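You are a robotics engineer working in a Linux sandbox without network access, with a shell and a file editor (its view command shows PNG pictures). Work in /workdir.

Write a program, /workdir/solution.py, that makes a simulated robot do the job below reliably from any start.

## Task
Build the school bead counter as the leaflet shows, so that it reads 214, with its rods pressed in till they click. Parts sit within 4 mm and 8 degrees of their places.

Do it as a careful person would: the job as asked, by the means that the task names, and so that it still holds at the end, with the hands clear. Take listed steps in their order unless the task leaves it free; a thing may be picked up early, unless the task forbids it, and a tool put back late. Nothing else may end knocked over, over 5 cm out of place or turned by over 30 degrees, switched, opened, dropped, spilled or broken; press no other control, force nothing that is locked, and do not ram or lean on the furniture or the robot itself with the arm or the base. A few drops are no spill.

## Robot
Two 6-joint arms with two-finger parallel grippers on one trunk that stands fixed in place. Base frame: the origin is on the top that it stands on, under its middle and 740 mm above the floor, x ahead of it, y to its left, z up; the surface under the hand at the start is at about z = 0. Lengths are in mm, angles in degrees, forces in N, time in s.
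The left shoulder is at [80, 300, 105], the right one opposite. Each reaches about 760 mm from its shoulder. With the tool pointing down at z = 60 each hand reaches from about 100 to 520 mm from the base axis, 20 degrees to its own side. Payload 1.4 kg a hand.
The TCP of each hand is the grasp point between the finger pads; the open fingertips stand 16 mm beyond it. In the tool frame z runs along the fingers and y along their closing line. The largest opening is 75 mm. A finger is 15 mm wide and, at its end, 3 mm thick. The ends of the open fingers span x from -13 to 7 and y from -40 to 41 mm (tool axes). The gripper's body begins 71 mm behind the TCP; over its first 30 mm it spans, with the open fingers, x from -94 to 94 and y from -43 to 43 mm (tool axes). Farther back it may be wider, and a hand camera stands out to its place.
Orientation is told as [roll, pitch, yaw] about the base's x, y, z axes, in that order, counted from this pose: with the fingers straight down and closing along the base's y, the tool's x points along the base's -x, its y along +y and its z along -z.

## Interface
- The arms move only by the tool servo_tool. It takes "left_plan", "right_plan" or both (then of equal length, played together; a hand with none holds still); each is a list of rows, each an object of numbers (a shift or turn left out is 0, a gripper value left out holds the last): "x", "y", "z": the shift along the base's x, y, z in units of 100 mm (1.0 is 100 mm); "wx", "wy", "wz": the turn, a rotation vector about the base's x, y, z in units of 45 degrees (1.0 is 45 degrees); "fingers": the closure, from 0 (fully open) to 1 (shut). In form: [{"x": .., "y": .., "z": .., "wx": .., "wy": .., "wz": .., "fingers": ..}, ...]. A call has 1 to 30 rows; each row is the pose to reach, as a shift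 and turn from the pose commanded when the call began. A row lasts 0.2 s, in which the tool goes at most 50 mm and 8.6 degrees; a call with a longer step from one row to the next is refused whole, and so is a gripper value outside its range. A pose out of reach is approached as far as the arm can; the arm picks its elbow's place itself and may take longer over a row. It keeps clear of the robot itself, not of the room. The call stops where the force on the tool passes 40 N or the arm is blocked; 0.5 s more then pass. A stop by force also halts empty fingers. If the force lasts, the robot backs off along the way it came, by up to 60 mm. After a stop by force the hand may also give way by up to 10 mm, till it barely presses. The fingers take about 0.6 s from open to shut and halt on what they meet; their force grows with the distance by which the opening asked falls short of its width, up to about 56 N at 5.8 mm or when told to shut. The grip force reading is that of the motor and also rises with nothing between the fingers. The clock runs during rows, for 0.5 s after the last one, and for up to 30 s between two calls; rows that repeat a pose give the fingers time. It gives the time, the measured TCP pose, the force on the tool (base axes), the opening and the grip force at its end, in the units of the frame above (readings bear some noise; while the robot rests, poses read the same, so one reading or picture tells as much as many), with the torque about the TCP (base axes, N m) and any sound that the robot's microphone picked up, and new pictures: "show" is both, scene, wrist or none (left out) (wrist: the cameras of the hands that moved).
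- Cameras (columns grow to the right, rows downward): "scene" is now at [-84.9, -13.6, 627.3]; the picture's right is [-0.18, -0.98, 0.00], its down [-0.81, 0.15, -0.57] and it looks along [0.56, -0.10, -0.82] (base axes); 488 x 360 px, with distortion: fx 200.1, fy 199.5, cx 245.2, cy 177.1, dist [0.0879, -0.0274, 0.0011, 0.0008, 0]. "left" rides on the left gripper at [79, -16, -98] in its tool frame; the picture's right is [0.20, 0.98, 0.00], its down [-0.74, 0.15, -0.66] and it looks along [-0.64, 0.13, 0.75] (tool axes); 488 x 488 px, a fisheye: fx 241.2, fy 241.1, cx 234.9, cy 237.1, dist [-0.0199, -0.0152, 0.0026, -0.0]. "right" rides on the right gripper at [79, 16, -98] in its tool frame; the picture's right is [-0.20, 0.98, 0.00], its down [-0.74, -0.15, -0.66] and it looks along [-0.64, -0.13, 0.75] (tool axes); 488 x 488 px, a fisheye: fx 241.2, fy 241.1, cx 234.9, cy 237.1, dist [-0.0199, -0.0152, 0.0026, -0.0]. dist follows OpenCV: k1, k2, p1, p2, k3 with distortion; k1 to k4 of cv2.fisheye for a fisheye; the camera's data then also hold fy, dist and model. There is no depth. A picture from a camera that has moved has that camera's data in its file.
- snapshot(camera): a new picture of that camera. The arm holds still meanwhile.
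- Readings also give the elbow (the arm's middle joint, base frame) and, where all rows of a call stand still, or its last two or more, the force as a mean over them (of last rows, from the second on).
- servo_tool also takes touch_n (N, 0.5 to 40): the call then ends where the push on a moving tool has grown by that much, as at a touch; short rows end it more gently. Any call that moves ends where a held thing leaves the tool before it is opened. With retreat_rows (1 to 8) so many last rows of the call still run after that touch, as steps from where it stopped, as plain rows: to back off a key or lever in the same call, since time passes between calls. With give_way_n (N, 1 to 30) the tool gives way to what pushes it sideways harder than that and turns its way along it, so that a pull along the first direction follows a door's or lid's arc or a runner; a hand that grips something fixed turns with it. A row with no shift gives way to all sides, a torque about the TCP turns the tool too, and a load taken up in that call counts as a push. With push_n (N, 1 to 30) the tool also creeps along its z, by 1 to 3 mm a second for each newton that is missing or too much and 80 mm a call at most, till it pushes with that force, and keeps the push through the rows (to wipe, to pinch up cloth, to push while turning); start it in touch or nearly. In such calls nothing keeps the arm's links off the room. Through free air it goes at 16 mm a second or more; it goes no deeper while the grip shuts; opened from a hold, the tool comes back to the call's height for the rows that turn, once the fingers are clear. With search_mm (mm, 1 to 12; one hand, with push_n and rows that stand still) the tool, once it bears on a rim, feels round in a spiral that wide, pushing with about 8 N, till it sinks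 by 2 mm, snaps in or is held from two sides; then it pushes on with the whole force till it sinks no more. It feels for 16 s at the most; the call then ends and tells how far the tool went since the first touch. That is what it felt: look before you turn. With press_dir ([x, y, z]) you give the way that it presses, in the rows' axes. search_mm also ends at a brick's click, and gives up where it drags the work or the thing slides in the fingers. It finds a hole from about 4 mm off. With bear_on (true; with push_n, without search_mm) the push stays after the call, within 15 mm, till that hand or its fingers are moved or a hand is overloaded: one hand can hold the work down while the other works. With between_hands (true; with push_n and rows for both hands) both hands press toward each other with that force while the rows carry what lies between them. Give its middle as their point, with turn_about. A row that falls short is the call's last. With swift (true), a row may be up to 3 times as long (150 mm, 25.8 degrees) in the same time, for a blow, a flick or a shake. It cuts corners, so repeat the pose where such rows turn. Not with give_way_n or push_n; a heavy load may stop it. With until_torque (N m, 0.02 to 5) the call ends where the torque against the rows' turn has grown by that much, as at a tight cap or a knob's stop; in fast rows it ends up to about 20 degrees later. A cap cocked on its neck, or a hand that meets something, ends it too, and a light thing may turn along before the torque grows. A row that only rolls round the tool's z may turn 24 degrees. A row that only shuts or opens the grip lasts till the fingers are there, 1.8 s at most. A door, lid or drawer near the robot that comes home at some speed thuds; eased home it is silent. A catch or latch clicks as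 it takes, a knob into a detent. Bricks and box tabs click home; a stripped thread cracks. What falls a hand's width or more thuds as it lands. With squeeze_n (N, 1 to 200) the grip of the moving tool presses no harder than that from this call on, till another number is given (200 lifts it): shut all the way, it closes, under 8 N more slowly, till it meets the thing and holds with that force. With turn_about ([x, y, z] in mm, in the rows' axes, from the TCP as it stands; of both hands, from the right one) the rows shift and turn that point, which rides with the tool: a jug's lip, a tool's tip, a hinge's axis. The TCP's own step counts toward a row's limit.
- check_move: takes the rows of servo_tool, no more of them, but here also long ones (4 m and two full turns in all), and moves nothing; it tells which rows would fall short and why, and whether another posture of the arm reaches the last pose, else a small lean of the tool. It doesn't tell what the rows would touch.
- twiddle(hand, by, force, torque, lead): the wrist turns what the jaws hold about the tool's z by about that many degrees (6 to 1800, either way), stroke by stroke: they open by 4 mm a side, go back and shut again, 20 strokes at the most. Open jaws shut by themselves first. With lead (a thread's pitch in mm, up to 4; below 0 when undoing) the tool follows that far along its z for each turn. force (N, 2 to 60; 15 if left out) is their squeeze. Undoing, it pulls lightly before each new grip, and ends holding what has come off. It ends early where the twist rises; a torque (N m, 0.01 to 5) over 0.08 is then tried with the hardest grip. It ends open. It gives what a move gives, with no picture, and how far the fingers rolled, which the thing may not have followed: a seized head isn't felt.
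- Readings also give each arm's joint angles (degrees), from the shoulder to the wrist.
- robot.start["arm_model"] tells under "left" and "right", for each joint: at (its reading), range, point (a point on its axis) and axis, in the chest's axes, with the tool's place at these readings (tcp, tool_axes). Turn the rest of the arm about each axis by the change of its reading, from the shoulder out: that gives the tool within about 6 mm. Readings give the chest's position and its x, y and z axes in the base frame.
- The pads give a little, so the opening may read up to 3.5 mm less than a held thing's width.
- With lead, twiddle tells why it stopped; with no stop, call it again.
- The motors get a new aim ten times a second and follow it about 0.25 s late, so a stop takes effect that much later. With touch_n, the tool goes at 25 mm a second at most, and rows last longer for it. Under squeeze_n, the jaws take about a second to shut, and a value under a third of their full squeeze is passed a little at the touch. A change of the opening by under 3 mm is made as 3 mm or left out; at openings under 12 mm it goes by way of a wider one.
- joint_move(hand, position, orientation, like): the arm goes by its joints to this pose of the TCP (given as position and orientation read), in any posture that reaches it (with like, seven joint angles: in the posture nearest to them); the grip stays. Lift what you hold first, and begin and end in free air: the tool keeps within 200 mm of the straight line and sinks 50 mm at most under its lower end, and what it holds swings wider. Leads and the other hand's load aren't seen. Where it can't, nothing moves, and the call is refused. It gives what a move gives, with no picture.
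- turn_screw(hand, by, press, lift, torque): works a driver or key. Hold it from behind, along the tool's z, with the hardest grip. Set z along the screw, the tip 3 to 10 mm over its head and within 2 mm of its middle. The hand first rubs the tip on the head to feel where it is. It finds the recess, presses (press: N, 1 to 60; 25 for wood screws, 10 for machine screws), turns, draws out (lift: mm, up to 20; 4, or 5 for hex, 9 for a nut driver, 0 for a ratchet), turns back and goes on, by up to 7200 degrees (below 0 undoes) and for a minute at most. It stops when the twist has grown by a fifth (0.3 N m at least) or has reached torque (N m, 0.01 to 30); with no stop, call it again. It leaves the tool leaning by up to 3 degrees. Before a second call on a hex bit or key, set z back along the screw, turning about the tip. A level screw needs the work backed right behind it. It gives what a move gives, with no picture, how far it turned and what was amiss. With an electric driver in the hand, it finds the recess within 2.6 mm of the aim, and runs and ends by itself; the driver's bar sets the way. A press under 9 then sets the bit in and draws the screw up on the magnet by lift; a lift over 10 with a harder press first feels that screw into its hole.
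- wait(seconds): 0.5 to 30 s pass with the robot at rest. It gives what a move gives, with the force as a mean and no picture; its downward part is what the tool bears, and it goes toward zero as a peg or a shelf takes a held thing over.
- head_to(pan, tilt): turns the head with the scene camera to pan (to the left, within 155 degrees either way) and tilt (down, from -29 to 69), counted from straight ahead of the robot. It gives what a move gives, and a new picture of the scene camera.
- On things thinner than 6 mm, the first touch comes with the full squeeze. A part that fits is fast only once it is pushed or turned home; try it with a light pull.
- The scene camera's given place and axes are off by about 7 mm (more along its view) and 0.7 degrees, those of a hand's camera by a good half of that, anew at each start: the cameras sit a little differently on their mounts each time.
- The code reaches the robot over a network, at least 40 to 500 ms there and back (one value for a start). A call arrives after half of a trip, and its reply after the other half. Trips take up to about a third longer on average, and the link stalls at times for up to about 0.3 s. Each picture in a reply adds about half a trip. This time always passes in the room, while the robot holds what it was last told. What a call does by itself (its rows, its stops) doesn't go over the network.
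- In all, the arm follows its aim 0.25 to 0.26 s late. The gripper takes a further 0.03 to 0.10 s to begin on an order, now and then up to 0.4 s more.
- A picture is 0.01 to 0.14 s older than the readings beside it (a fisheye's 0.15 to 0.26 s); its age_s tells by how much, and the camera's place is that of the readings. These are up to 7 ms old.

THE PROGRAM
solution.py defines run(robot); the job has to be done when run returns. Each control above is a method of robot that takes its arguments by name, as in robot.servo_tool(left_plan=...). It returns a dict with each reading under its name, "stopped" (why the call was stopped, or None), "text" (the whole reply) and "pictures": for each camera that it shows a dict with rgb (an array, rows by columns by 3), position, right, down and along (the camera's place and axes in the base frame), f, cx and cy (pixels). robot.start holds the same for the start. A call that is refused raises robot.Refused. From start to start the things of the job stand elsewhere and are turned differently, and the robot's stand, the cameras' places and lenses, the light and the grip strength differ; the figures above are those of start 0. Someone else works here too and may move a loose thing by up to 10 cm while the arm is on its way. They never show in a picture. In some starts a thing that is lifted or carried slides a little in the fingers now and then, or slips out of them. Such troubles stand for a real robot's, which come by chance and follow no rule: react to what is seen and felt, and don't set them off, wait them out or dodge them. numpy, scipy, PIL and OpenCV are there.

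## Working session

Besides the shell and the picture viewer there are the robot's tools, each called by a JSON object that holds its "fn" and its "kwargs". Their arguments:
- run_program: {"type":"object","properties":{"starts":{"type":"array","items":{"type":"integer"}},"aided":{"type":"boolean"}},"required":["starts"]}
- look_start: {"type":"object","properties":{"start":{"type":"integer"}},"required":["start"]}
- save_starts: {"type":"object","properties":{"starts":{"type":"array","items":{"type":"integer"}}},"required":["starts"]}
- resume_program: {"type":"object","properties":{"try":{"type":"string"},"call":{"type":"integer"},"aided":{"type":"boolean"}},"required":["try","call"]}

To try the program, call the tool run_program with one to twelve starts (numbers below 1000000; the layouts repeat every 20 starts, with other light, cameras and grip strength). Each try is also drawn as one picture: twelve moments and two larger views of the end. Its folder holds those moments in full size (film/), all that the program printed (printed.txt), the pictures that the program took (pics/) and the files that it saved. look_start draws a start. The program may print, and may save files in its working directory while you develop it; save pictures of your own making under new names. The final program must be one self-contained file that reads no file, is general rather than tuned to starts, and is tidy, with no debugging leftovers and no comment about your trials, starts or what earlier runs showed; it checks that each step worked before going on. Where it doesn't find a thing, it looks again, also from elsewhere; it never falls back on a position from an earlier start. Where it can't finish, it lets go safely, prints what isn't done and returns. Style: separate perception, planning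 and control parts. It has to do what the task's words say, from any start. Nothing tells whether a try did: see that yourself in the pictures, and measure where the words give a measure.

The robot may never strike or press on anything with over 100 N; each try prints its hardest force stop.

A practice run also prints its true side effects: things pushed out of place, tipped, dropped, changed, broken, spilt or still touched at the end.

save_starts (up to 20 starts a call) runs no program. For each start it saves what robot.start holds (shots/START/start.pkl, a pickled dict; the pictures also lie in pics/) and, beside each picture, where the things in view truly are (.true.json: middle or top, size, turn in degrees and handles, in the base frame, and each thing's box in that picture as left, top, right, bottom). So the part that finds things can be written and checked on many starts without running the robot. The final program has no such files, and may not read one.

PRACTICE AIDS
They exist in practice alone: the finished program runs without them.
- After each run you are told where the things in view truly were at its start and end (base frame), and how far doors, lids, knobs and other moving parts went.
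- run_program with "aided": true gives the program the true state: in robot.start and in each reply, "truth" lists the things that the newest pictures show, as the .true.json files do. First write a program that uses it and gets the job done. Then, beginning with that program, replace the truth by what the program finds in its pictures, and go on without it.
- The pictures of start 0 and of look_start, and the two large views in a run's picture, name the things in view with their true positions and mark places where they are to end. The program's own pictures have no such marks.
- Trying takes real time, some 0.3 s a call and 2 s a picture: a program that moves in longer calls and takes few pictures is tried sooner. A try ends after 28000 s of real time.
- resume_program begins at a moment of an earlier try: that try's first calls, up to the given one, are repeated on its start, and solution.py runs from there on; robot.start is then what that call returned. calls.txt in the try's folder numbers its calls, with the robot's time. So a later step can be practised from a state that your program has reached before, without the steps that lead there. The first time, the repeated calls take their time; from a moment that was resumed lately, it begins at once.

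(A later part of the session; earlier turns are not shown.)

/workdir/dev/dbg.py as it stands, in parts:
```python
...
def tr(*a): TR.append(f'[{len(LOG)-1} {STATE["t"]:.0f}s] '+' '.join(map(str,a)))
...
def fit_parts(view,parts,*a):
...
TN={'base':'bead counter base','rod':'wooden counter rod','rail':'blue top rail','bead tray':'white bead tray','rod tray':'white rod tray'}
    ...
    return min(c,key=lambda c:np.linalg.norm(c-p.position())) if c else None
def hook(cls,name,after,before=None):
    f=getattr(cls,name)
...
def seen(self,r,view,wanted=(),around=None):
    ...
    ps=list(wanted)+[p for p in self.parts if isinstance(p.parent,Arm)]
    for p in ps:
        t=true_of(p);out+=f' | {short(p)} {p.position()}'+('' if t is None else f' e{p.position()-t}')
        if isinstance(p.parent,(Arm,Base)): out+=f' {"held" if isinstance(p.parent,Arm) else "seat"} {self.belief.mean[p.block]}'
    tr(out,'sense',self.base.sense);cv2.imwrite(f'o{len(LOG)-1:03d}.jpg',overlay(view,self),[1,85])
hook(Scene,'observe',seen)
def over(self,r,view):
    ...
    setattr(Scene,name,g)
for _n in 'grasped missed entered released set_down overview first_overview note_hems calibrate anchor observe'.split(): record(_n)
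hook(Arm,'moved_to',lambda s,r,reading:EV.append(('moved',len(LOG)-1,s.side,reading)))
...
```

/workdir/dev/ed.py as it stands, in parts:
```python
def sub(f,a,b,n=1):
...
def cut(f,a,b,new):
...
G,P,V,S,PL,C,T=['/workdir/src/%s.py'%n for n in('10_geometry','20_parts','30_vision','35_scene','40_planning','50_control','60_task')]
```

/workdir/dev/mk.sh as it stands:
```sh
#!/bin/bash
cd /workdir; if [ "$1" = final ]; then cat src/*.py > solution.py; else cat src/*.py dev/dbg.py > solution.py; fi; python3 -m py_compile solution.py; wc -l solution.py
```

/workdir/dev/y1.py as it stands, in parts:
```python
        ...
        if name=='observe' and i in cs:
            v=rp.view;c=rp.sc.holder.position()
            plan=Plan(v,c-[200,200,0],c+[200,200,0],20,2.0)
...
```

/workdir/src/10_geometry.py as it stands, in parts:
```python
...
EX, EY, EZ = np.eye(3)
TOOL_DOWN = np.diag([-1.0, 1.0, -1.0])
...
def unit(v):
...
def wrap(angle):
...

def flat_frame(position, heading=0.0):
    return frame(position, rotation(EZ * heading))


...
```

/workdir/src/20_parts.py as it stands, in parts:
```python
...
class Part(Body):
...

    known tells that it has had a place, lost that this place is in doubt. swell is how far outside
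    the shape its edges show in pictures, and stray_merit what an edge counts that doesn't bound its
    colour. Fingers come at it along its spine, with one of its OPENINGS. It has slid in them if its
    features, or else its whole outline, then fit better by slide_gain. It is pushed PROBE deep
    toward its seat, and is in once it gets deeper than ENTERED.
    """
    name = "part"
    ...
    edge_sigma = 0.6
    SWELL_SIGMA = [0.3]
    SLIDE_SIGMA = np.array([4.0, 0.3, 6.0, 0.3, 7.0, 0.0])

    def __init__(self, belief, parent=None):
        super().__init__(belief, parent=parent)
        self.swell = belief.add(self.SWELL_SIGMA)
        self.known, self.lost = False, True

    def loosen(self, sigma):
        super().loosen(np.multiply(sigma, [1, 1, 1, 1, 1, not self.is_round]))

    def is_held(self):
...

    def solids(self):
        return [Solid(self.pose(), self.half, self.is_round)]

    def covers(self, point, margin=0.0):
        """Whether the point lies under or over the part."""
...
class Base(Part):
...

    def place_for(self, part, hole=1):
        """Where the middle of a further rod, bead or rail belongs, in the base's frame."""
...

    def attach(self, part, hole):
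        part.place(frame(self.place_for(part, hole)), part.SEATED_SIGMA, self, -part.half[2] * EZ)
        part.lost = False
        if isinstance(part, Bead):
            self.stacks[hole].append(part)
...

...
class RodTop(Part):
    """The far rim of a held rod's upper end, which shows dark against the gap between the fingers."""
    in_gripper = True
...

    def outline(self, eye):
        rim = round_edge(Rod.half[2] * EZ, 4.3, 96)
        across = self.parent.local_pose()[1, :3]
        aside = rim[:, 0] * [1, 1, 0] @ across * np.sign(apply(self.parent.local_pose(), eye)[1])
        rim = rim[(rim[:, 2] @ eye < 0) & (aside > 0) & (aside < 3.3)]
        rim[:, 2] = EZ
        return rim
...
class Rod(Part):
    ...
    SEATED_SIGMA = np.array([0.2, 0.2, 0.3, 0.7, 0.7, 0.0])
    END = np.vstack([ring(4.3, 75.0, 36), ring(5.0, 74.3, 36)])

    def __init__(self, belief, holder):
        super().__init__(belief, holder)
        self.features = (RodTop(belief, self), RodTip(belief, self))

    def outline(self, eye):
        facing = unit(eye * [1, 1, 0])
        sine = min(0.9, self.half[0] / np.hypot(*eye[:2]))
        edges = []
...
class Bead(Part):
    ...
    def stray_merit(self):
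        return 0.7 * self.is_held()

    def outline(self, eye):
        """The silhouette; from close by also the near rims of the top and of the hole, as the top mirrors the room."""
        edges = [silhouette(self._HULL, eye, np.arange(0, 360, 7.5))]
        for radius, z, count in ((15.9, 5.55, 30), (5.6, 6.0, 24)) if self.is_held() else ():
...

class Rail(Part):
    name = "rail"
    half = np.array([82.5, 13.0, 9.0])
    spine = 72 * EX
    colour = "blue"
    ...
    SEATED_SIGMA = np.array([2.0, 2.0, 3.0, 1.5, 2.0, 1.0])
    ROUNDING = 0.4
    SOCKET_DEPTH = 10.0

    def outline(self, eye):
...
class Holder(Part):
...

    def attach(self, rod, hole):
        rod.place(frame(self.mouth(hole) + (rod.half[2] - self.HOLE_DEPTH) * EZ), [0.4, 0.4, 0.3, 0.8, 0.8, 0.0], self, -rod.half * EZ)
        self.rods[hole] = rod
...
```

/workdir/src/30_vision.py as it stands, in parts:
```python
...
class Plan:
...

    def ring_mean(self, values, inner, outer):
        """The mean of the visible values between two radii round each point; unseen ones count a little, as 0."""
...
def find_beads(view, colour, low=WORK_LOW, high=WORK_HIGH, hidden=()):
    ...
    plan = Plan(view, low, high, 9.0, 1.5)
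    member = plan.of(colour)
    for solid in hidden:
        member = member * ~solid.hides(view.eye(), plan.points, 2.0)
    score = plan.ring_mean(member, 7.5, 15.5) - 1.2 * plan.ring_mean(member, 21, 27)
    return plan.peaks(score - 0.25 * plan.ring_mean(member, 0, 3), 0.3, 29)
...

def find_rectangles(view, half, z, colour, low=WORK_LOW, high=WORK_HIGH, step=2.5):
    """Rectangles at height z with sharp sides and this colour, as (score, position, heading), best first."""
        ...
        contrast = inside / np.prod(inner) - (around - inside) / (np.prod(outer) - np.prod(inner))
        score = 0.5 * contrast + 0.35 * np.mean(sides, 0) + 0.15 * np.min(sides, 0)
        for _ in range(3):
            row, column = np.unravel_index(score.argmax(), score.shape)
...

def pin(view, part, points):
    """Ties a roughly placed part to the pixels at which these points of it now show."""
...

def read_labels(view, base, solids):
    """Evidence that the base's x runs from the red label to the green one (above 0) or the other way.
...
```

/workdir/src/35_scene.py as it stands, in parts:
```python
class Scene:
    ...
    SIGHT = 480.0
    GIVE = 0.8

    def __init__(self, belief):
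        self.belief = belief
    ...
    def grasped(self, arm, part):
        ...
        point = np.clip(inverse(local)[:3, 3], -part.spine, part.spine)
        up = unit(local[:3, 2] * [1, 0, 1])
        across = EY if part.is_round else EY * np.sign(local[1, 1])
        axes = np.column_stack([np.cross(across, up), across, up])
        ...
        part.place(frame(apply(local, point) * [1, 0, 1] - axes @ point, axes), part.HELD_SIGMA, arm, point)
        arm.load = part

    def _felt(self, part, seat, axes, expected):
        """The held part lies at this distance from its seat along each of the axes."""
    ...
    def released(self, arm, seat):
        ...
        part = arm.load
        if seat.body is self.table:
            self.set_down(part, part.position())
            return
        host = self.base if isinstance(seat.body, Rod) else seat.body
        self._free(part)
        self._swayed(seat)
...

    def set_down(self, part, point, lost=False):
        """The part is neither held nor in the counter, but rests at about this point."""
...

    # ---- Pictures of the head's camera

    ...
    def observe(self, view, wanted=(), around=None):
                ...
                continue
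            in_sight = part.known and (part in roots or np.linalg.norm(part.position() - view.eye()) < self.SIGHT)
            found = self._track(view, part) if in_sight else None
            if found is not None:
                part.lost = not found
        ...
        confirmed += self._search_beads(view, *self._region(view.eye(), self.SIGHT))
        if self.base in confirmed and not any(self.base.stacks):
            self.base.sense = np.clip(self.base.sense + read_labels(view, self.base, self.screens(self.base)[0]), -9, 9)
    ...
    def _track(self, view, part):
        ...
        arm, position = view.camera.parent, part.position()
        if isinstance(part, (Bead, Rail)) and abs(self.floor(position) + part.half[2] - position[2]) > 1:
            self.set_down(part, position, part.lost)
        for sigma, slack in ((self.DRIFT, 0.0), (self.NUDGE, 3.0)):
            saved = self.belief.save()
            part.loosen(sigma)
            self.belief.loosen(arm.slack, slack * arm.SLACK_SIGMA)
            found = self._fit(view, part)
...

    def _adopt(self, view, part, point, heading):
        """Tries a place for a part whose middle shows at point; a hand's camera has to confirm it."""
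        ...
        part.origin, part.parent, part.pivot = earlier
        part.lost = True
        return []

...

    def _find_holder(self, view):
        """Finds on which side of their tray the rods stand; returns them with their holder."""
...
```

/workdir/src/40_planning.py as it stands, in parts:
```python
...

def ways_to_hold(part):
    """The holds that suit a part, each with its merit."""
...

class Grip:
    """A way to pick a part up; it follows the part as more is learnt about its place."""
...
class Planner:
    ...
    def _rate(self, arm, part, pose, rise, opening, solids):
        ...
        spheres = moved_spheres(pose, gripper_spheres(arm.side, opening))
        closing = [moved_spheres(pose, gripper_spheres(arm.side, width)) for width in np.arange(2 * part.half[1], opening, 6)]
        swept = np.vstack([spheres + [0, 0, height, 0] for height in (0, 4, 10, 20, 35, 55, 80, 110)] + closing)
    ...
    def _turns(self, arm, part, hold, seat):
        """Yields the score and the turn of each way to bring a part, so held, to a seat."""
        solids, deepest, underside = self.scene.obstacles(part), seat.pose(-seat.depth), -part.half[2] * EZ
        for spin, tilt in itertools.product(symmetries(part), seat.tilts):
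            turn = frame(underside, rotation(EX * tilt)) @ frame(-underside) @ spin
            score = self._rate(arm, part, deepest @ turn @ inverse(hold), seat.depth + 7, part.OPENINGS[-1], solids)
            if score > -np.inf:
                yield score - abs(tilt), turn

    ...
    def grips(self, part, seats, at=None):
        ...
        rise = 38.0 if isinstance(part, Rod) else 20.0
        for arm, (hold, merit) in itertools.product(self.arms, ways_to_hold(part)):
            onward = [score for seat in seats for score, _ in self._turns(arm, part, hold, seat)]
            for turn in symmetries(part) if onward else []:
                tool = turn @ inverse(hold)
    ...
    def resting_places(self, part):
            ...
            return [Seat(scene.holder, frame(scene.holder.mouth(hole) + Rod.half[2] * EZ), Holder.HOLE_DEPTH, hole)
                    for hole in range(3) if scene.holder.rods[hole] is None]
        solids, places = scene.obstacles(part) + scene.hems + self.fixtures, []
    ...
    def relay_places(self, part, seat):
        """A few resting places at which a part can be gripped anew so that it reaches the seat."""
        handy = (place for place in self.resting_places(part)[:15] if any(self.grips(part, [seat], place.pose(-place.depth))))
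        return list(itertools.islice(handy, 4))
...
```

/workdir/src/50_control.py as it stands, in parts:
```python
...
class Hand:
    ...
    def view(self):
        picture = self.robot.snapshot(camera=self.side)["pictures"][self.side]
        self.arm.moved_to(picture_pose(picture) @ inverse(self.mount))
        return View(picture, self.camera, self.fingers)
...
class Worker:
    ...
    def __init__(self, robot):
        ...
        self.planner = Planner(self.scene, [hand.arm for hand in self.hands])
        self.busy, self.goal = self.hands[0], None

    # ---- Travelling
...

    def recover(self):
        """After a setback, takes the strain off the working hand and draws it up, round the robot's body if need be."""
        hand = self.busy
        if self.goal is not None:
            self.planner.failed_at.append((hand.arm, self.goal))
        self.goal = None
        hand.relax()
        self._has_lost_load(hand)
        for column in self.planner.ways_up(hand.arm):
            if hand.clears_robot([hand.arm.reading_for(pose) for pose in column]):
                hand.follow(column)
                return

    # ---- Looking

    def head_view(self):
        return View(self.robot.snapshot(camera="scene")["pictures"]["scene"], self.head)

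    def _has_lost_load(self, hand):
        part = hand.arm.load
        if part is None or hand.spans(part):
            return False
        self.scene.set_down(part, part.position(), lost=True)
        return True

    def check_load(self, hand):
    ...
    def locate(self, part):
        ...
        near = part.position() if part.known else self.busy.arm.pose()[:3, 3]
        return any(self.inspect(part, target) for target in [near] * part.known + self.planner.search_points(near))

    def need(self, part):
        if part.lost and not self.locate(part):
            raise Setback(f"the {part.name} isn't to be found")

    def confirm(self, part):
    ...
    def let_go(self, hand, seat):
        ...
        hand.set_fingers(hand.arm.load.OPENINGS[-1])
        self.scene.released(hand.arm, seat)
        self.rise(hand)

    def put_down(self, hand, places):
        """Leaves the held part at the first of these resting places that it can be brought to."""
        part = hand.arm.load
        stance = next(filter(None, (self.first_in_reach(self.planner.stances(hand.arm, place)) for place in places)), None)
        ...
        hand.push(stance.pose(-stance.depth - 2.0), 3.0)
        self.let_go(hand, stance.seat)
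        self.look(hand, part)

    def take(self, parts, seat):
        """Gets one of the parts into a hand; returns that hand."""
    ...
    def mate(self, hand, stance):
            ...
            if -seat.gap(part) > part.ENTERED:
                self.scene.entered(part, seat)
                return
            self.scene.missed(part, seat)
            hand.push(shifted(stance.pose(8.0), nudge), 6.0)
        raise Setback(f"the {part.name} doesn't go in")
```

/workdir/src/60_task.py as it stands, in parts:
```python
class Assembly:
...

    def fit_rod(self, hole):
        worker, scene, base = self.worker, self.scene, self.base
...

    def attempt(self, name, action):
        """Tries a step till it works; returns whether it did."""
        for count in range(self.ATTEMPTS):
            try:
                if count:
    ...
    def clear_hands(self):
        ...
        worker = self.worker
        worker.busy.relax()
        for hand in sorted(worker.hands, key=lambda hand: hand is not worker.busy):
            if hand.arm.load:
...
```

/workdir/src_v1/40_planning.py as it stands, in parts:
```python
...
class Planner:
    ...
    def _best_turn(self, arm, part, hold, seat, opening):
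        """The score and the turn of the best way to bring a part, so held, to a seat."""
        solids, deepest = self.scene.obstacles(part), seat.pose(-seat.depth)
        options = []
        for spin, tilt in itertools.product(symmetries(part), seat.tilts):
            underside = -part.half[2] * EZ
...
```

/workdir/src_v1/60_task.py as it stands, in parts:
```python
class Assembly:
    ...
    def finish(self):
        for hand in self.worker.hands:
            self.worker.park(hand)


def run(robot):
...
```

View /workdir/view/a.png

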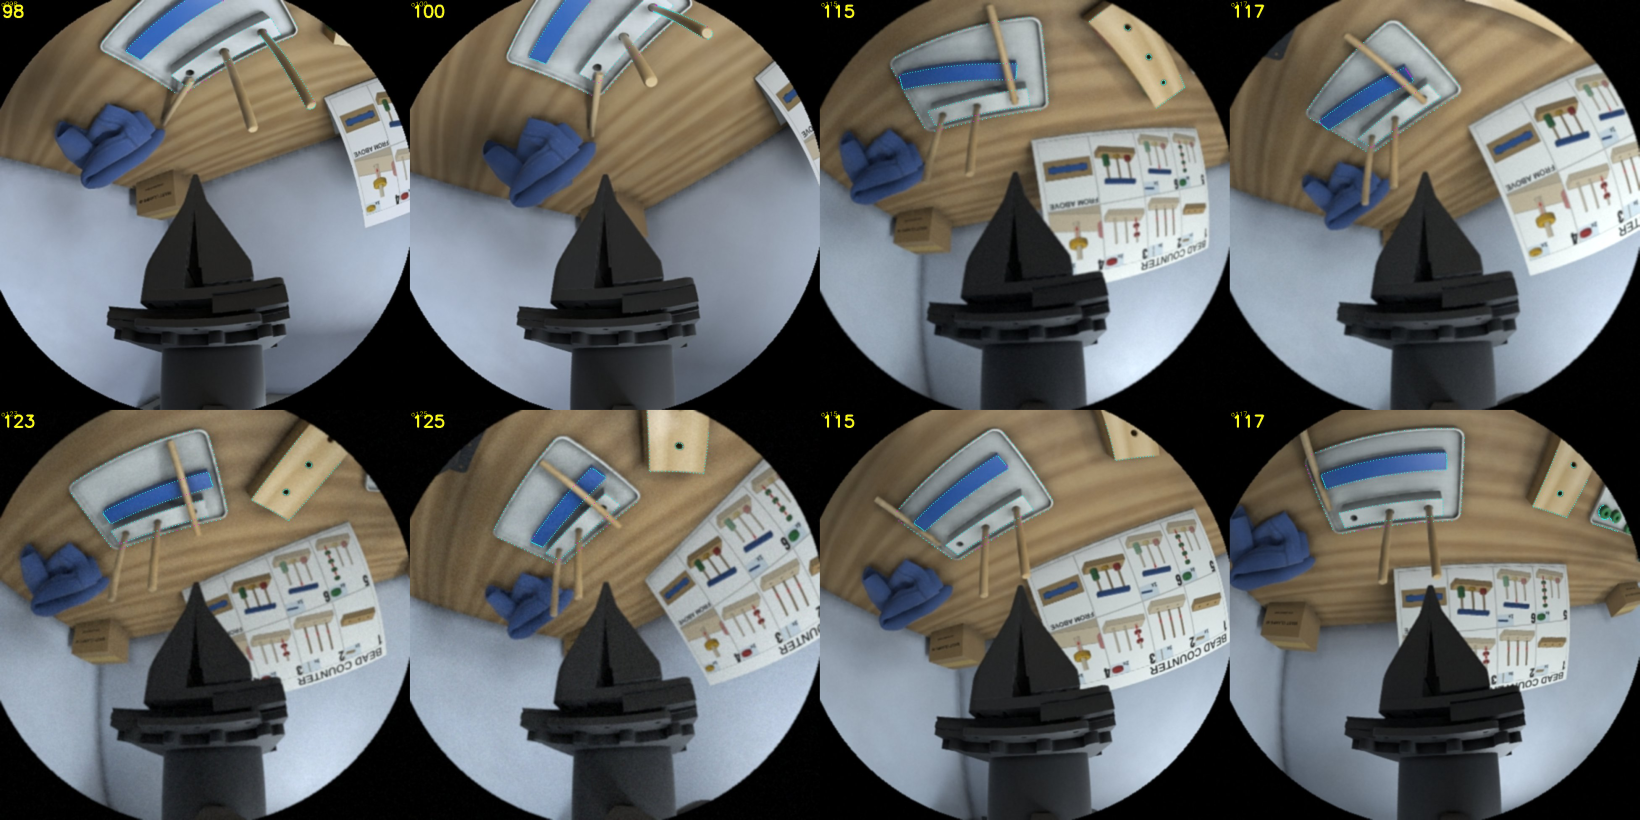

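```bash
cd /workdir/dev; sed -i 's/c=rp.sc.holder.position()/c=rp.sc.holder.position().round()/' y1.py; python3 y1.py && echo ok
```

```text
ok
```

View /workdir/view/a.png

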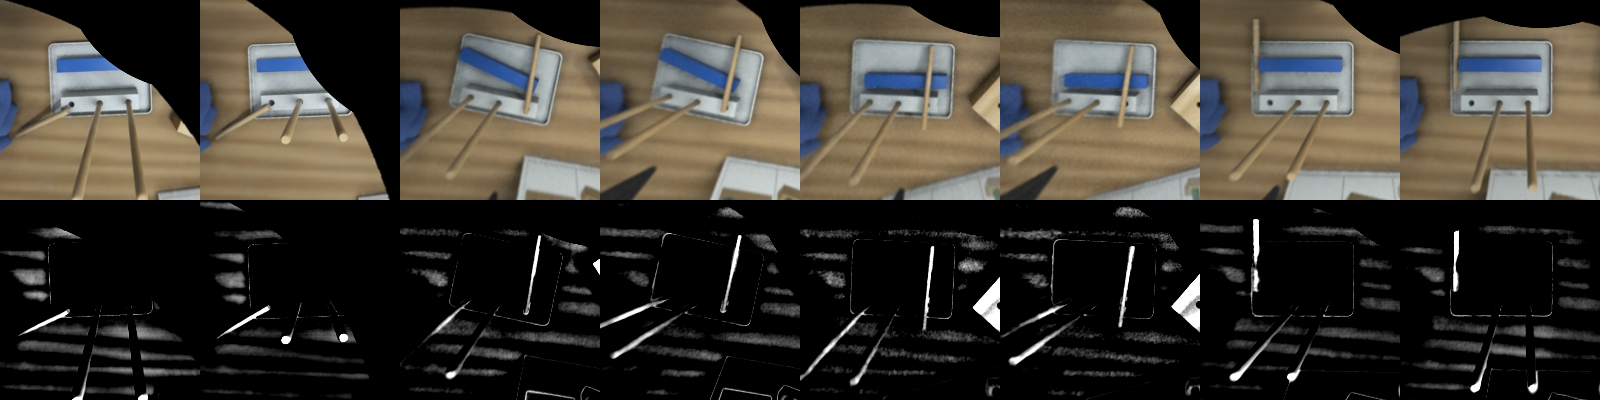

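```bash
cd /workdir; rm -rf /tmp/src_015; cp -r src /tmp/src_015; cat > /tmp/e1.py <<'E'
import sys; sys.path.insert(0,'dev'); from ed import *
# ---------------- parts
sub(P,'''    known tells that it has had a place, lost that this place is in doubt. swell is how far outside
    the shape its edges show in pictures, and stray_merit what an edge counts that doesn't bound its
    colour. Fingers come at it along its spine, with one of its OPENINGS. It has slid in them if its
    features, or else its whole outline, then fit better by slide_gain. It is pushed PROBE deep
    toward its seat, and is in once it gets deeper than ENTERED.
''','''    known tells that it has had a place, lost that this place is in doubt, and fell that it may rest
    in any of its POSTURES: each is a roll about its length, and whether something props it up.
    swell is how far outside the shape its edges show in pictures, and stray_merit what an edge
    counts that doesn't bound its colour. Fingers come at it along its spine, with one of its
    OPENINGS. It has slid in them if its features, or else its whole outline, then fit better by
    slide_gain. It is pushed PROBE deep toward its seat, and is in once it gets deeper than ENTERED.
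''')
sub(P,'''    SWELL_SIGMA = [0.3]
    SLIDE_SIGMA = np.array([4.0, 0.3, 6.0, 0.3, 7.0, 0.0])
''','''    SWELL_SIGMA = [0.3]
    SLIDE_SIGMA = np.array([4.0, 0.3, 6.0, 0.3, 7.0, 0.0])
    POSTURES = ((0, False), (0, True))
    LYING = np.eye(4)
''')
sub(P,'''        self.known, self.lost = False, True

    def loosen(self, sigma):
        super().loosen(np.multiply(sigma, [1, 1, 1, 1, 1, not self.is_round]))
''','''        self.known, self.lost, self.fell, self.roll = False, True, False, 0

    def loosen(self, sigma):
        super().loosen(np.multiply(sigma, [1, 1, 1, 1, 1, not self.is_round]))

    def stir(self, sigma):
        """Adds doubt about a loose part: shifts along and turns about the axes of the base frame."""
        ways, axis = np.eye(6), self.pose()[:3, 2]
        ways[3:, 3:] -= self.is_round * np.outer(axis, axis)
        self.belief.loosen(self.block, sigma, ways)
''')
sub(P,'''    def solids(self):
        return [Solid(self.pose(), self.half, self.is_round)]

    def covers''','''    def marks(self):
        """The points by which a search finds the part: the two ends of its top."""
        return self.half * [[-1, 0, 1], [1, 0, 1]]

    def solids(self):
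        return [Solid(self.pose(), self.half, self.is_round)]

    def covers''')
sub(P,'''    def place_for(self, part, hole=1):''','''    def holes_for(self, part):
        """The holes in or over which a loose part could sit."""
        if isinstance(part, Bead):
            return [self.hole_of(column) for column, (colour, _) in enumerate(COLUMNS) if colour == part.colour and all(self.rods)]
        if isinstance(part, Rod):
            return [hole for hole in range(3) if self.rods[hole] is None]
        return [1] * all(self.rods)

    def place_for(self, part, hole=1):''')
sub(P,'''    def attach(self, part, hole):
        part.place(frame(self.place_for(part, hole)), part.SEATED_SIGMA, self, -part.half[2] * EZ)
        part.lost = False
''','''    def attach(self, part, hole):
        part.lost, part.roll = False, 0
        part.place(frame(self.place_for(part, hole)), part.SEATED_SIGMA, self, -part.half[2] * EZ)
''')
sub(P,'''    """The far rim of a held rod's upper end, which shows dark against the gap between the fingers."""''','''    """The far rim of the upper end of a rod that is held from above: it shows against the dark between the fingers."""''')
sub(P,'''        across = self.parent.local_pose()[1, :3]
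        aside = rim[:, 0] * [1, 1, 0] @ across * np.sign(apply(self.parent.local_pose(), eye)[1])
        rim = rim[(rim[:, 2] @ eye < 0) & (aside > 0) & (aside < 3.3)]
''','''        hold = self.parent.local_pose()
        aside = rim[:, 0] * [1, 1, 0] @ hold[1, :3] * np.sign(apply(hold, eye)[1])
        rim = rim[(rim[:, 2] @ eye < 0) & (aside > 0) & (aside < 3.3) & (hold[2, 2] < -0.8)]
''')
sub(P,'''    END = np.vstack([ring(4.3, 75.0, 36), ring(5.0, 74.3, 36)])
''','''    POSTURES = ((0, True),)
    LYING = frame(axes=rotation(90 * EY))
    END = np.vstack([ring(4.3, 75.0, 36), ring(5.0, 74.3, 36)])
''')
sub(P,'''        self.features = (RodTop(belief, self), RodTip(belief, self))
''','''        self.features = (RodTop(belief, self), RodTip(belief, self))

    def marks(self):
        return self.half * [-EZ, EZ]
''')
sub(P,'''        return 0.7 * self.is_held()
''','''        return 0.7 * self.is_held()

    def marks(self):
        return np.zeros((1, 3))
''')
sub(P,'''class Rail(Part):
    name = "rail"
    half = np.array([82.5, 13.0, 9.0])
''','''class Rail(Part):
    """The rail; its z is upward however it lies, and roll tells how far its sockets are turned about x from below."""
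    name = "rail"
''')
sub(P,'''    ROUNDING = 0.4
    SOCKET_DEPTH = 10.0
''','''    POSTURES = ((0, False), (0, True), (90, False), (90, True))
    UPRIGHT = np.array([82.5, 13.0, 9.0])
    ROUNDING = 0.4
    SOCKET_DEPTH = 10.0

    @property
    def half(self):
        return self.UPRIGHT[[0, 2, 1]] if self.roll % 180 else self.UPRIGHT
''')
sub(P,'''    def attach(self, rod, hole):
        rod.place(frame(self.mouth(hole) + (rod''','''    def holes_for(self, part):
        return [hole for hole in range(3) if self.rods[hole] is None and isinstance(part, Rod)]

    def attach(self, rod, hole):
        rod.place(frame(self.mouth(hole) + (rod''')
# ---------------- vision
sub(V,'''    def ring_mean(self''','''    def unhidden(self, solids):
        """Which points lie behind none of the solids."""
        return ~np.any([solid.hides(self.view.eye(), self.points, 2.0) for solid in solids], 0)

    def ring_mean(self''')
sub(V,'''    member = plan.of(colour)
    for solid in hidden:
        member = member * ~solid.hides(view.eye(), plan.points, 2.0)
''','''    member = plan.of(colour) * plan.unhidden(hidden)
''')
sub(V,'''def find_rectangles(view''','''def find_rods(view, low, high, hidden):
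    """The two ends of each bar of pale wood that may be a lying rod; one that shows in part is drawn out either way."""
    length = 2 * Rod.half[2]
    plan = Plan(view, low - length / 2, high + length / 2, 18.0, 2.0)
    wood, light = plan.of("wood") * plan.open * plan.unhidden(hidden), plan.of("light")
    usual = cv2.GaussianBlur(light * wood, (0, 0), 20) / (cv2.GaussianBlur(wood, (0, 0), 20) + 1e-3)
    pale = (wood > 0.6) & (light > 1.2 * np.minimum(usual, 1.1))
    labels, count = ndimage.label(ndimage.binary_opening(pale, np.ones((2, 2))))
    bars = []
    for label in np.argsort(-np.bincount(labels.ravel())[1:])[:min(count, 8)] + 1:
        points = plan.points[labels == label]
        middle = points.mean(0)
        axes = np.linalg.svd(points - middle, full_matrices=False)[2]
        along, across = axes[:2] @ (points - middle).T
        first, last = along.min(), along.max()
        if 40 < last - first < 1.5 * length and across.std() < 7:
            spans = [(first, last)] if last - first > 0.8 * length else [(first, first + length), (last - length, last)]
            bars += [middle + np.outer(span, axes[0]) for span in spans]
    return bars[:6]


def find_rectangles(view''')
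sub(V,'''        score = 0.5 * contrast + 0.35 * np.mean(sides, 0) + 0.15 * np.min(sides, 0)
''','''        score = (0.5 * contrast + 0.35 * np.mean(sides, 0) + 0.15 * np.min(sides, 0)) * (inside > 0.15 * np.prod(inner))
''')
cut(V,'def pin(view','def read_labels','''def pin(view, part, spots):
    """Ties a roughly placed part to the pixels of the spots at which its marks show."""
    prior, pixels = part.belief.save(), view.project(spots)
    blur = np.maximum(1.0, 2.0 * np.linalg.norm(view.slopes(spots), axis=2).ravel())
    for _ in range(3):
        marks = apply(part.pose(), part.marks())
        jacobian = pixel_jacobian(view, part, marks).reshape(len(blur), -1)
        part.belief.correct(prior, jacobian, (pixels - view.project(marks)).ravel(), 1 / blur ** 2)


def read_sockets(view, rail, solids):
    """The roll of a fallen rail, as told by dark sockets in its top or, if it lies on its side, in the side that shows."""
    eye = apply(inverse(rail.pose()), view.eye())
    roll = 90 * int(np.sign(eye[1])) if rail.roll % 180 else 180
    out = rotation(EX * roll) @ -EZ
    points = apply(rail.pose(), rail.half * out + np.outer(np.linspace(-1, 1, 5) * Base.PITCH, EX))
    shown, light = view.shows(points, solids), view.sample(view.maps["light"], view.project(points))
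    darkness = [1 - light[i] / light[j] for i, j in ((0, 1), (2, 1), (2, 3), (4, 3)) if shown[i] and shown[j]]
    if len(darkness) < 2 or unit(eye - rail.half * out) @ out < 0.25:
        return rail.roll
    return roll if np.median(darkness) > 0.15 else int(wrap(roll + 180))


''')
# ---------------- scene
sub(S,'''    SWAY = ''','''    PROPPED = np.array([0.0, 0.0, 9.0, 9.0, 9.0, 0.0])
    UNPRESSED = np.array([0.0, 0.0, 9.0, 1.0, 1.0, 0.0])
    SWAY = ''')
sub(S,'''        up = unit(local[:3, 2] * [1, 0, 1])
        across''','''        if isinstance(part, Rod) and local[0, 2] + local[2, 2] > 0:
            local, point = local @ END_OVER_END, -point
        up = unit(local[:3, 2] * [1, 0, 1])
        across''')
sub(S,'''        arm.load = part

''','''        arm.load, part.fell = part, False

''')
sub(G,'''def flat_frame(''','''END_OVER_END = frame(axes=TOOL_DOWN)


def flat_frame(''')
sub(S,'''        if seat.body is self.table:
            self.set_down(part, part.position())
            return
''','''        if seat.body is self.table:
            self.set_down(part, part.position())
            part.lost = part.fell = bool(part.roll)
            return
''')
cut(S,'    def set_down(self','    # ---- Pictures of the head','''    def _resting_pose(self, part, point, heading):
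        floor = self.floor(point) if isinstance(part, (Bead, Rod, Rail)) else 0.0
        return flat_frame([*point[:2], floor + abs(apply(part.LYING, part.half)[2])], heading) @ part.LYING

    def set_down(self, part, point):
        """The part is neither held nor in the counter, but rests at about this point."""
        self._free(part)
        part.place(self._resting_pose(part, point, part.heading()), np.zeros(6))
        part.stir(self.NUDGE / 3)

    def dropped(self, part):
        """The part has gone from where it was, and may lie in any way."""
        self.set_down(part, part.position())
        part.lost = part.fell = True

''')
sub(S,'''            in_sight = part.known and (part in roots or np.linalg.norm(part.position() - view.eye()) < self.SIGHT)
            found = self._track(view, part) if in_sight else None
''','''            in_sight = part in roots or np.linalg.norm(part.position() - view.eye()) < self.SIGHT
            found = self._track(view, part) if in_sight and part.known and not (part.fell and part.lost) else None
''')
sub(S,'''        if self.base in confirmed and not any''','''        if self.rail in confirmed and self.rail.fell and self.rail.parent is None:
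            self.rail.roll = read_sockets(view, self.rail, self.screens(self.rail)[0])
        if self.base in confirmed and not any''')
sub(S,'''        if isinstance(part, (Bead, Rail)) and abs(self.floor(position) + part.half[2] - position[2]) > 1:
            self.set_down(part, position, part.lost)
''','''        if not part.fell and abs(self._resting_pose(part, position, 0.0)[2, 3] - position[2]) > 1:
            self.set_down(part, position)
''')
sub(S,'''            part.loosen(sigma)
            self.belief.loosen(arm.slack''','''            part.stir(sigma)
            self.belief.loosen(arm.slack''')
cut(S,'    def _adopt(self','    def _find_holder','''    def _lay(self, view, part, spots, roll=0, propped=False):
        """Guesses that a part rests in this posture with its marks in line with the spots."""
        if part.known and (spots[-1] - spots[0]) @ part.pose()[:3, 0] < 0:
            spots = spots[::-1]
        part.roll = roll
        pose = self._resting_pose(part, spots.mean(0), bearing(spots[-1] - spots[0]))
        part.place(shifted(pose, propped * self.PROPPED[:3]), np.zeros(6))
        part.stir(self.ANYWHERE + propped * self.PROPPED)
        pin(view, part, spots)

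    def _seat(self, part, host, hole):
        """Guesses that a part has dropped into or onto a hole."""
        host.attach(part, hole)
        part.loosen(isinstance(part, Rod) * self.UNPRESSED)

    @contextlib.contextmanager
    def _supposing(self, part, guess):
        """Follows a guess at a lost part's place, and takes it back unless the part has stopped being lost."""
        saved, earlier = self.belief.save(), dict(vars(part))
        guess()
        part.lost = True
        yield
        if part.lost:
            self._free(part)
            self.belief.restore(saved)
            vars(part).update(earlier)

    def _adopt(self, view, part, guess):
        """Keeps a guess if the view confirms it, and returns what it confirms. The head's camera gives mere hints."""
        with self._supposing(part, guess):
            part.lost = False
            found = [part] if view.fingers is None else self._fit(view, part)
            part.lost = not found
        part.known |= bool(found)
        part.lost |= part.fell and view.fingers is None
        return found

    def _best_guess(self, view, part, guesses):
        """The one of these guesses at a fallen part, each with its handicap, that the view supports well, as a list."""
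        best, best_support = [], self.SURE
        for guess, handicap in guesses:
            with self._supposing(part, guess):
                support = fit_parts(view, [part], self.screens).get(part, 0.0) - handicap
            if support > best_support:
                best, best_support = [guess], support
        return best

    def _try_places(self, view, part, places):
        """Tries a lost part at these sets of spots, a fallen one also in each posture and in the holes that it fits."""
        guesses = [functools.partial(self._lay, view, part, spots) for spots in places]
        if part.fell and view.fingers is not None:
            seated = [(functools.partial(self._seat, part, host, hole), 0.0)
                      for host in (self.holder, self.base) if host.known for hole in host.holes_for(part)]
            lying = [(functools.partial(guess, roll, propped), 0.05 * propped)
                     for guess in guesses for roll, propped in part.POSTURES]
            guesses = self._best_guess(view, part, seated + lying)
        return next(filter(None, (self._adopt(view, part, guess) for guess in guesses)), [])

    def _search(self, view, part, low, high):
        """Searches a region for the base, a tray, the rail or a rod; returns what is found."""
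        if isinstance(part, Bead):
            return self._try_places(view, part, [])
        if isinstance(part, Rod):
            wooden = [other for other in [self.base] + self.rods if not other.lost]
            return self._try_places(view, part, find_rods(view, low, high, [other.solids()[0] for other in wooden]))
        others = [other for other in (self.base, self.bead_tray, self.rod_tray) if other is not part and not other.lost]
        top = 2 * part.half[2] + (Tray.FLOOR if part is self.rail else 0.0)
        rectangles = find_rectangles(view, part.half, top, part.colour or "wood", low, high, 3.0)[:3]
        places = [point + np.outer([-1, 1], part.half[0] * direction(heading)) for score, point, heading in rectangles
                  if score > 0.25 and (part is self.rail or not any(other.covers(point, 30) for other in others))]
        return self._try_places(view, part, places)

    def _search_beads(self, view, low, high):
        """Gives each lost bead a place of its colour that no other bead has; returns those beads."""
        found = []
        for colour, _ in COLUMNS:
            lost = [bead for bead in self.loose_beads(colour) if bead.lost and bead.parent is None]
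            taken = [solid for part in self.beads + [self.base] if not part.lost for solid in part.solids()]
            for point in find_beads(view, colour, low, high, taken) if lost else []:
                bead = min(lost, key=lambda bead: np.linalg.norm(bead.position() - point), default=None)
                if bead and self._try_places(view, bead, [point[None]]):
                    lost.remove(bead)
                    found.append(bead)
        return found

''')
sub(S,'''    GIVE = 0.8
''','''    GIVE = 0.8
    SURE = 0.62
''')
# ---------------- planning
cut(PL,'def ways_to_hold(part)','class Grip:','''def is_toppled(part, pose):
    return isinstance(part, Rod) and pose[2, 2] < 0.98


def ways_to_hold(part, at):
    """The holds that suit a part at this pose, each with its merit."""
    if isinstance(part, Rod):
        from_above = [(hold_at(lean, (75 - depth) * EZ, -2 * EX), -0.5 * abs(lean - 12) - 0.2 * (depth - 30))
                      for lean in (9, 13, 17, 21, 25) for depth in (30, 42)]
        from_aside = [(hold_at(lean, (75 - depth) * EZ + sink * EX, [-7, 0, 16]), sink - 0.15 * lean - 0.05 * abs(depth - 30))
                      for lean in (50, 57, 64, 72, 80) for depth in (20, 45, 70) for sink in (3.7, 7.0)]
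        return from_above + is_toppled(part, at) * from_aside
    if isinstance(part, Bead):
        return [(low_hold(lean, -part.half[2] * EZ, 2.5), -0.2 * abs(lean - 22))
                for lean in (-40, -25, -10, 5, 15, 20, 25, 30, 35, 40)]
    return [(low_hold(lean, np.array([x, 0.0, -part.half[2]]), 5.0), -0.08 * abs(lean - 18) - 0.07 * abs(x))
            for lean in (-35, -28, -20, -12, 0, 12, 20, 28, 35) for x in (0, -25, 25, -50, 50)]


def symmetries(part, at=np.eye(4)):
    """The turns that leave a part at this pose as it is."""
    spins = [flat_frame(np.zeros(3), spin) for spin in range(0, 360, 15 if part.is_round else 180)]
    return spins + is_toppled(part, at) * [spin @ END_OVER_END for spin in spins]


class Seat:
    """Where a part is to go: at a pose in a body's frame it just touches, and from there it sinks by depth."""
    retreat = 0.0

    def __init__(self, body, local, depth=0.0, hole=None):
        self.body, self.local, self.depth, self.hole = body, local, depth, hole

    def pose(self, gap=0.0):
        return self.body.pose() @ self.local @ frame(gap * EZ)

    def gap(self, part):
        return apply(inverse(self.pose()), part.position())[2]

    def turns(self, part):
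        """The ways in which a part may be turned at the seat, each with its cost."""
        return [(spin, 0.0) for spin in symmetries(part)]

    def rods(self):
        """The rods that a part touches on its way in."""
        return [self.body] if isinstance(self.body, Rod) else []


class RailSeat(Seat):
    """The rail's seat on the tops of the three rods, wherever these lean."""

    def __init__(self, base):
        super().__init__(base, None, Rail.SOCKET_DEPTH, 1)

    def pose(self, gap=0.0):
        tops = np.array([apply(rod.pose(), Rod.half[2] * EZ) for rod in self.rods()])
        return flat_frame(tops.mean(0) + (Rail.UPRIGHT[2] + gap) * EZ, bearing(tops[2] - tops[0]))

    def turns(self, rail):
        underside = -rail.half[2] * EZ
        return [(frame(underside, rotation(EX * tilt)) @ frame(-underside) @ spin, abs(tilt))
                for spin in symmetries(rail) for tilt in (0, -3, 3, -6, 6) if not rail.roll]

    def rods(self):
        return self.body.rods


class TippingSeat(Seat):
    """Where an overturned rail is let go just over the table, so far tipped that it rolls toward its sockets."""
    retreat = 30.0

    def turns(self, rail):
        angle = bearing(rail.half[:0:-1]) + 15
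        tips = [rotation(EX * sign * angle) for sign in (1, -1) if sign * rail.roll != 90]
        return [(spin @ frame((np.abs(tip[2]) @ rail.half - rail.half[2] + 9) * EZ, tip), 0.0)
                for spin in symmetries(rail) for tip in tips]


''')
sub(PL,'''        closing = [moved''','''        if np.min(spheres[:, 2] - spheres[:, 3]) < self.scene.floor(pose[:3, 3]):
            return -np.inf
        closing = [moved''')
sub(PL,'''        solids, deepest, underside = self.scene.obstacles(part), seat.pose(-seat.depth), -part.half[2] * EZ
        for spin, tilt in itertools.product(symmetries(part), seat.tilts):
            turn = frame(underside, rotation(EX * tilt)) @ frame(-underside) @ spin
''','''        solids, deepest = self.scene.obstacles(part), seat.pose(-seat.depth)
        for turn, cost in seat.turns(part):
''')
sub(PL,'yield score - abs(tilt), turn','yield score - cost, turn')
sub(PL,'ways_to_hold(part)):','ways_to_hold(part, at)):')
sub(PL,'for turn in symmetries(part) if onward','for turn in symmetries(part, at) if onward')
sub(PL,'''                    for hole in range(3) if scene.holder.rods[hole] is None]''','''                    for hole in scene.holder.holes_for(part)]''')
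sub(PL,'''        """A few resting places at which a part can be gripped anew so that it reaches the seat."""
''','''        """A few resting places at which a part can be gripped anew so that it reaches the seat, or else be tipped over."""
        if part.roll:
            return [TippingSeat(place.body, place.local) for place in self.resting_places(part)[:12]]
''')
# ---------------- control
sub(C,'''        picture = self.robot.snapshot(camera=self.side)["pictures"][self.side]
''','''        picture = self.robot.snapshot(camera=self.side)["pictures"][self.side]
''')
sub(C,'''        self.busy, self.goal = self.hands[0], None
''','''        self.busy, self.goal, self.mated = self.hands[0], None, None
''')
cut(C,'    def recover(self)','    # ---- Looking','''    def recover(self):
        """After a setback, frees the working hand, draws it up round the robot's body, and finds what has fallen.

        A part that is in its seat is let go rather than pulled at.
        """
        hand = self.busy
        if self.goal is not None:
            self.planner.failed_at.append((hand.arm, self.goal))
        self.goal = None
        if self.mated:
            self.let_go(hand, self.mated)
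        hand.relax()
        self._has_lost_load(hand)
        for column in self.planner.ways_up(hand.arm):
            if hand.clears_robot([hand.arm.reading_for(pose) for pose in column]):
                hand.follow(column)
                break
        for part in self.scene.parts:
            if part.fell:
                self.need(part)

    def heard(self, sound):
        return any(sound in hand.sounds for hand in self.hands)

''')
sub(C,'''        self.scene.set_down(part, part.position(), lost=True)
        return True''','''        self.scene.dropped(part)
        return True''')
sub(C,'''[near] * part.known +''','''[near] * 2 * part.known +''')
sub(C,'''        if part.lost and not self.locate(part):
            raise Setback(f"the {part.name} isn't to be found")
''','''        """Finds a part if it is lost; a long one that has fallen is also looked at broadside, to learn how it lies."""
        if part.lost and self.locate(part) and part.fell and part.spine.any() and part.parent is None:
            side = unit(np.cross(part.pose()[:3, :3] @ part.spine, EZ))
            self.inspect(part, part.position(), -np.sign(side[0]) * side)
        if part.lost:
            raise Setback(f"the {part.name} isn't to be found")
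''')
sub(C,'''            part.lost = True
            raise Setback(f"the fingers''','''            self.scene.dropped(part)
            raise Setback(f"the fingers''')
sub(C,'''        self.scene.released(hand.arm, seat)
        self.rise(hand)
''','''        self.scene.released(hand.arm, seat)
        self.mated = None
        if seat.retreat:
            hand.follow([hand.arm.pose() @ frame(-seat.retreat * EZ)], 10.0)
        self.rise(hand)
''')
sub(C,'''        self.let_go(hand, stance.seat)
        self.look(hand, part)
''','''        self.let_go(hand, stance.seat)
        if not part.lost:
            self.look(hand, part)
''')
sub(C,'''                self.scene.entered(part, seat)
                return
''','''                self.scene.entered(part, seat)
                self.mated = seat
                return
''')
s=open(C).read()
s+='''
    def regrip(self, part, seat):
        """Grips a part that stands loose in its seat; returns the stance that the hand then has."""
        hand = self.take([part], seat)
        self.mated = seat
        return Stance(hand.arm, seat, flat_frame(np.zeros(3), part.heading() - bearing(seat.pose()[:3, 0])), 0.0)

    def press(self, hand, stance):
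        """Pushes the held rod home, harder each time till it clicks; easing off in between lets it straighten."""
        for force in (17.0, 25.0, 33.0):
            with contextlib.suppress(Setback):
                hand.push(stance.pose(-stance.depth), 6.0, force)
            if not self.heard("snap"):
                hand.relax()
            if self.heard("snap"):
                return
'''
open(C,'w').write(s)
# ---------------- task
cut(T,'    def fit_rod(self','    def attempt(self','''    def _start_rod(self, seat):
        """Has a hand hold a rod that is started in the seat; returns its stance."""
        worker, scene, base = self.worker, self.scene, self.base
        if base.rods[seat.hole]:
            return worker.regrip(base.rods[seat.hole], seat)
        worker.need(scene.rod_tray)
        if not (scene.holder.known or worker.inspect(scene.holder, scene.rod_tray.position())):
            raise Setback("the rods aren't to be seen")
        stance = worker.bring([rod for rod in scene.rods if rod not in base.rods], seat)
        worker.mate(worker.busy, stance)
        return stance

    def fit_rod(self, hole):
        worker, base = self.worker, self.base
        worker.need(base)
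        if not worker.heard("snap"):
            stance = self._start_rod(Seat(base, frame(base.mouth(hole) + Rod.half[2] * EZ), base.HOLE_DEPTH, hole))
            worker.press(worker.busy, stance)
            worker.let_go(worker.busy, stance.seat)
            if not worker.heard("snap"):
                self.scene.dropped(stance.part)
                raise Setback("the rod hasn't clicked")
        worker.look(worker.busy, base)

    def _check_seated(self, part, hole):
        """Makes sure that a part shows in the counter, or else that it lies nowhere else."""
        if not self.worker.confirm(part):
            self.scene.dropped(part)
            if not self.worker.locate(part):
                self.base.attach(part, hole)
            if part.parent is not self.base:
                raise Setback(f"the {part.name} has fallen off")

    def thread_bead(self, column, level):
        worker, base = self.worker, self.base
        worker.need(base)
        hole = base.hole_of(column)
        if len(base.stacks[hole]) == level:
            seat = Seat(base.rods[hole], frame((Rod.half[2] + Bead.half[2]) * EZ), 40.0, hole)
            stance = worker.bring(self.scene.loose_beads(COLUMNS[column][0]), seat)
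            worker.mate(worker.busy, stance)
            worker.busy.push(stance.pose(-worker.planner.free_depth(stance, 70.0)), 10.0)
            worker.let_go(worker.busy, seat)
        self._check_seated(base.stacks[hole][-1], hole)

    def _rail_sits(self):
        """Whether both ends of the rail are down on the rods; in doubt it is looked at from other sides."""
        rail, base = self.scene.rail, self.base
        for _ in range(3 * (rail.parent is base)):
            if apply(rail.local_pose(), [base.PITCH * EX, -base.PITCH * EX])[:, 2].max() < base.place_for(rail)[2] + 3.5:
                return True
            self.worker.inspect(rail, rail.position())
        return False

    def fit_rail(self):
        worker, rail, seat = self.worker, self.scene.rail, RailSeat(self.base)
        worker.need(self.base)
        if not self._rail_sits():
            stance = worker.bring([rail], seat)
            worker.mate(worker.busy, stance)
            worker.busy.push(stance.pose(-seat.depth), 4.0, 6.0)
            worker.let_go(worker.busy, seat)
        self._check_seated(rail, seat.hole)
        if not self._rail_sits():
            raise Setback("the rail doesn't sit on all three rods")

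    def steps(self):
        """Yields each step's name and action, in the leaflet's order; an action that is run again does what is left."""
        yield "finding the parts", self.survey
        yield "reading the labels", self.read_labels
        for hole in sorted(range(3), key=lambda hole: -apply(self.base.pose(), self.base.mouth(hole))[1]):
            yield "pressing in a rod", functools.partial(self.fit_rod, hole)
        for column, (colour, count) in enumerate(COLUMNS):
            for level in range(count):
                yield f"threading a {colour} bead", functools.partial(self.thread_bead, column, level)
        yield "setting the rail on", self.fit_rail

''')
sub(T,'''        for count in range(self.ATTEMPTS):
''','''        for hand in self.worker.hands:
            hand.sounds = ""
        for count in range(self.ATTEMPTS):
''')
sub(T,'''        worker.busy.relax()
''','''        if worker.mated:
            worker.let_go(worker.busy, worker.mated)
        worker.busy.relax()
''')
sub('dev/dbg.py',"'grasped missed entered released set_down","'grasped missed entered released dropped set_down")
sub('dev/dbg.py',"    tr(out,'sense',self.base.sense)","    for p in ps:\n        if p.fell and p.parent is None: out+=f' tilt {np.degrees(np.arccos(p.pose()[2,2])):.0f} roll {p.roll} lost {p.lost} true {true_full(p)}'\n    tr(out)")
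sub('dev/dbg.py',"def hook(cls","def true_full(p):\n    T=STATE['truth'] or [];T=T.get('things',T) if isinstance(T,dict) else T\n    c=[t for t in T if t['name']==TN.get(p.name,p.name)]\n    t=min(c,key=lambda t:np.linalg.norm(t['centre']-p.position()),default=None)\n    return t and (t['centre'],t['tilt'],t['foot_top_z'])\ndef hook(cls")
E
cat dev/ed.py; python3 /tmp/e1.py && dev/mk.sh
```

```text
def sub(f,a,b,n=1):
    s=open(f).read();assert s.count(a)==n,(f,a,s.count(a));open(f,'w').write(s.replace(a,b))
def cut(f,a,b,new):
    s=open(f).read();assert s.count(a)==1,(f,a,s.count(a));i=s.index(a);j=s.index(b,i);open(f,'w').write(s[:i]+new+s[j:])
G,P,V,S,PL,C,T=['/workdir/src/%s.py'%n for n in('10_geometry','20_parts','30_vision','35_scene','40_planning','50_control','60_task')]
2667 solution.py
```

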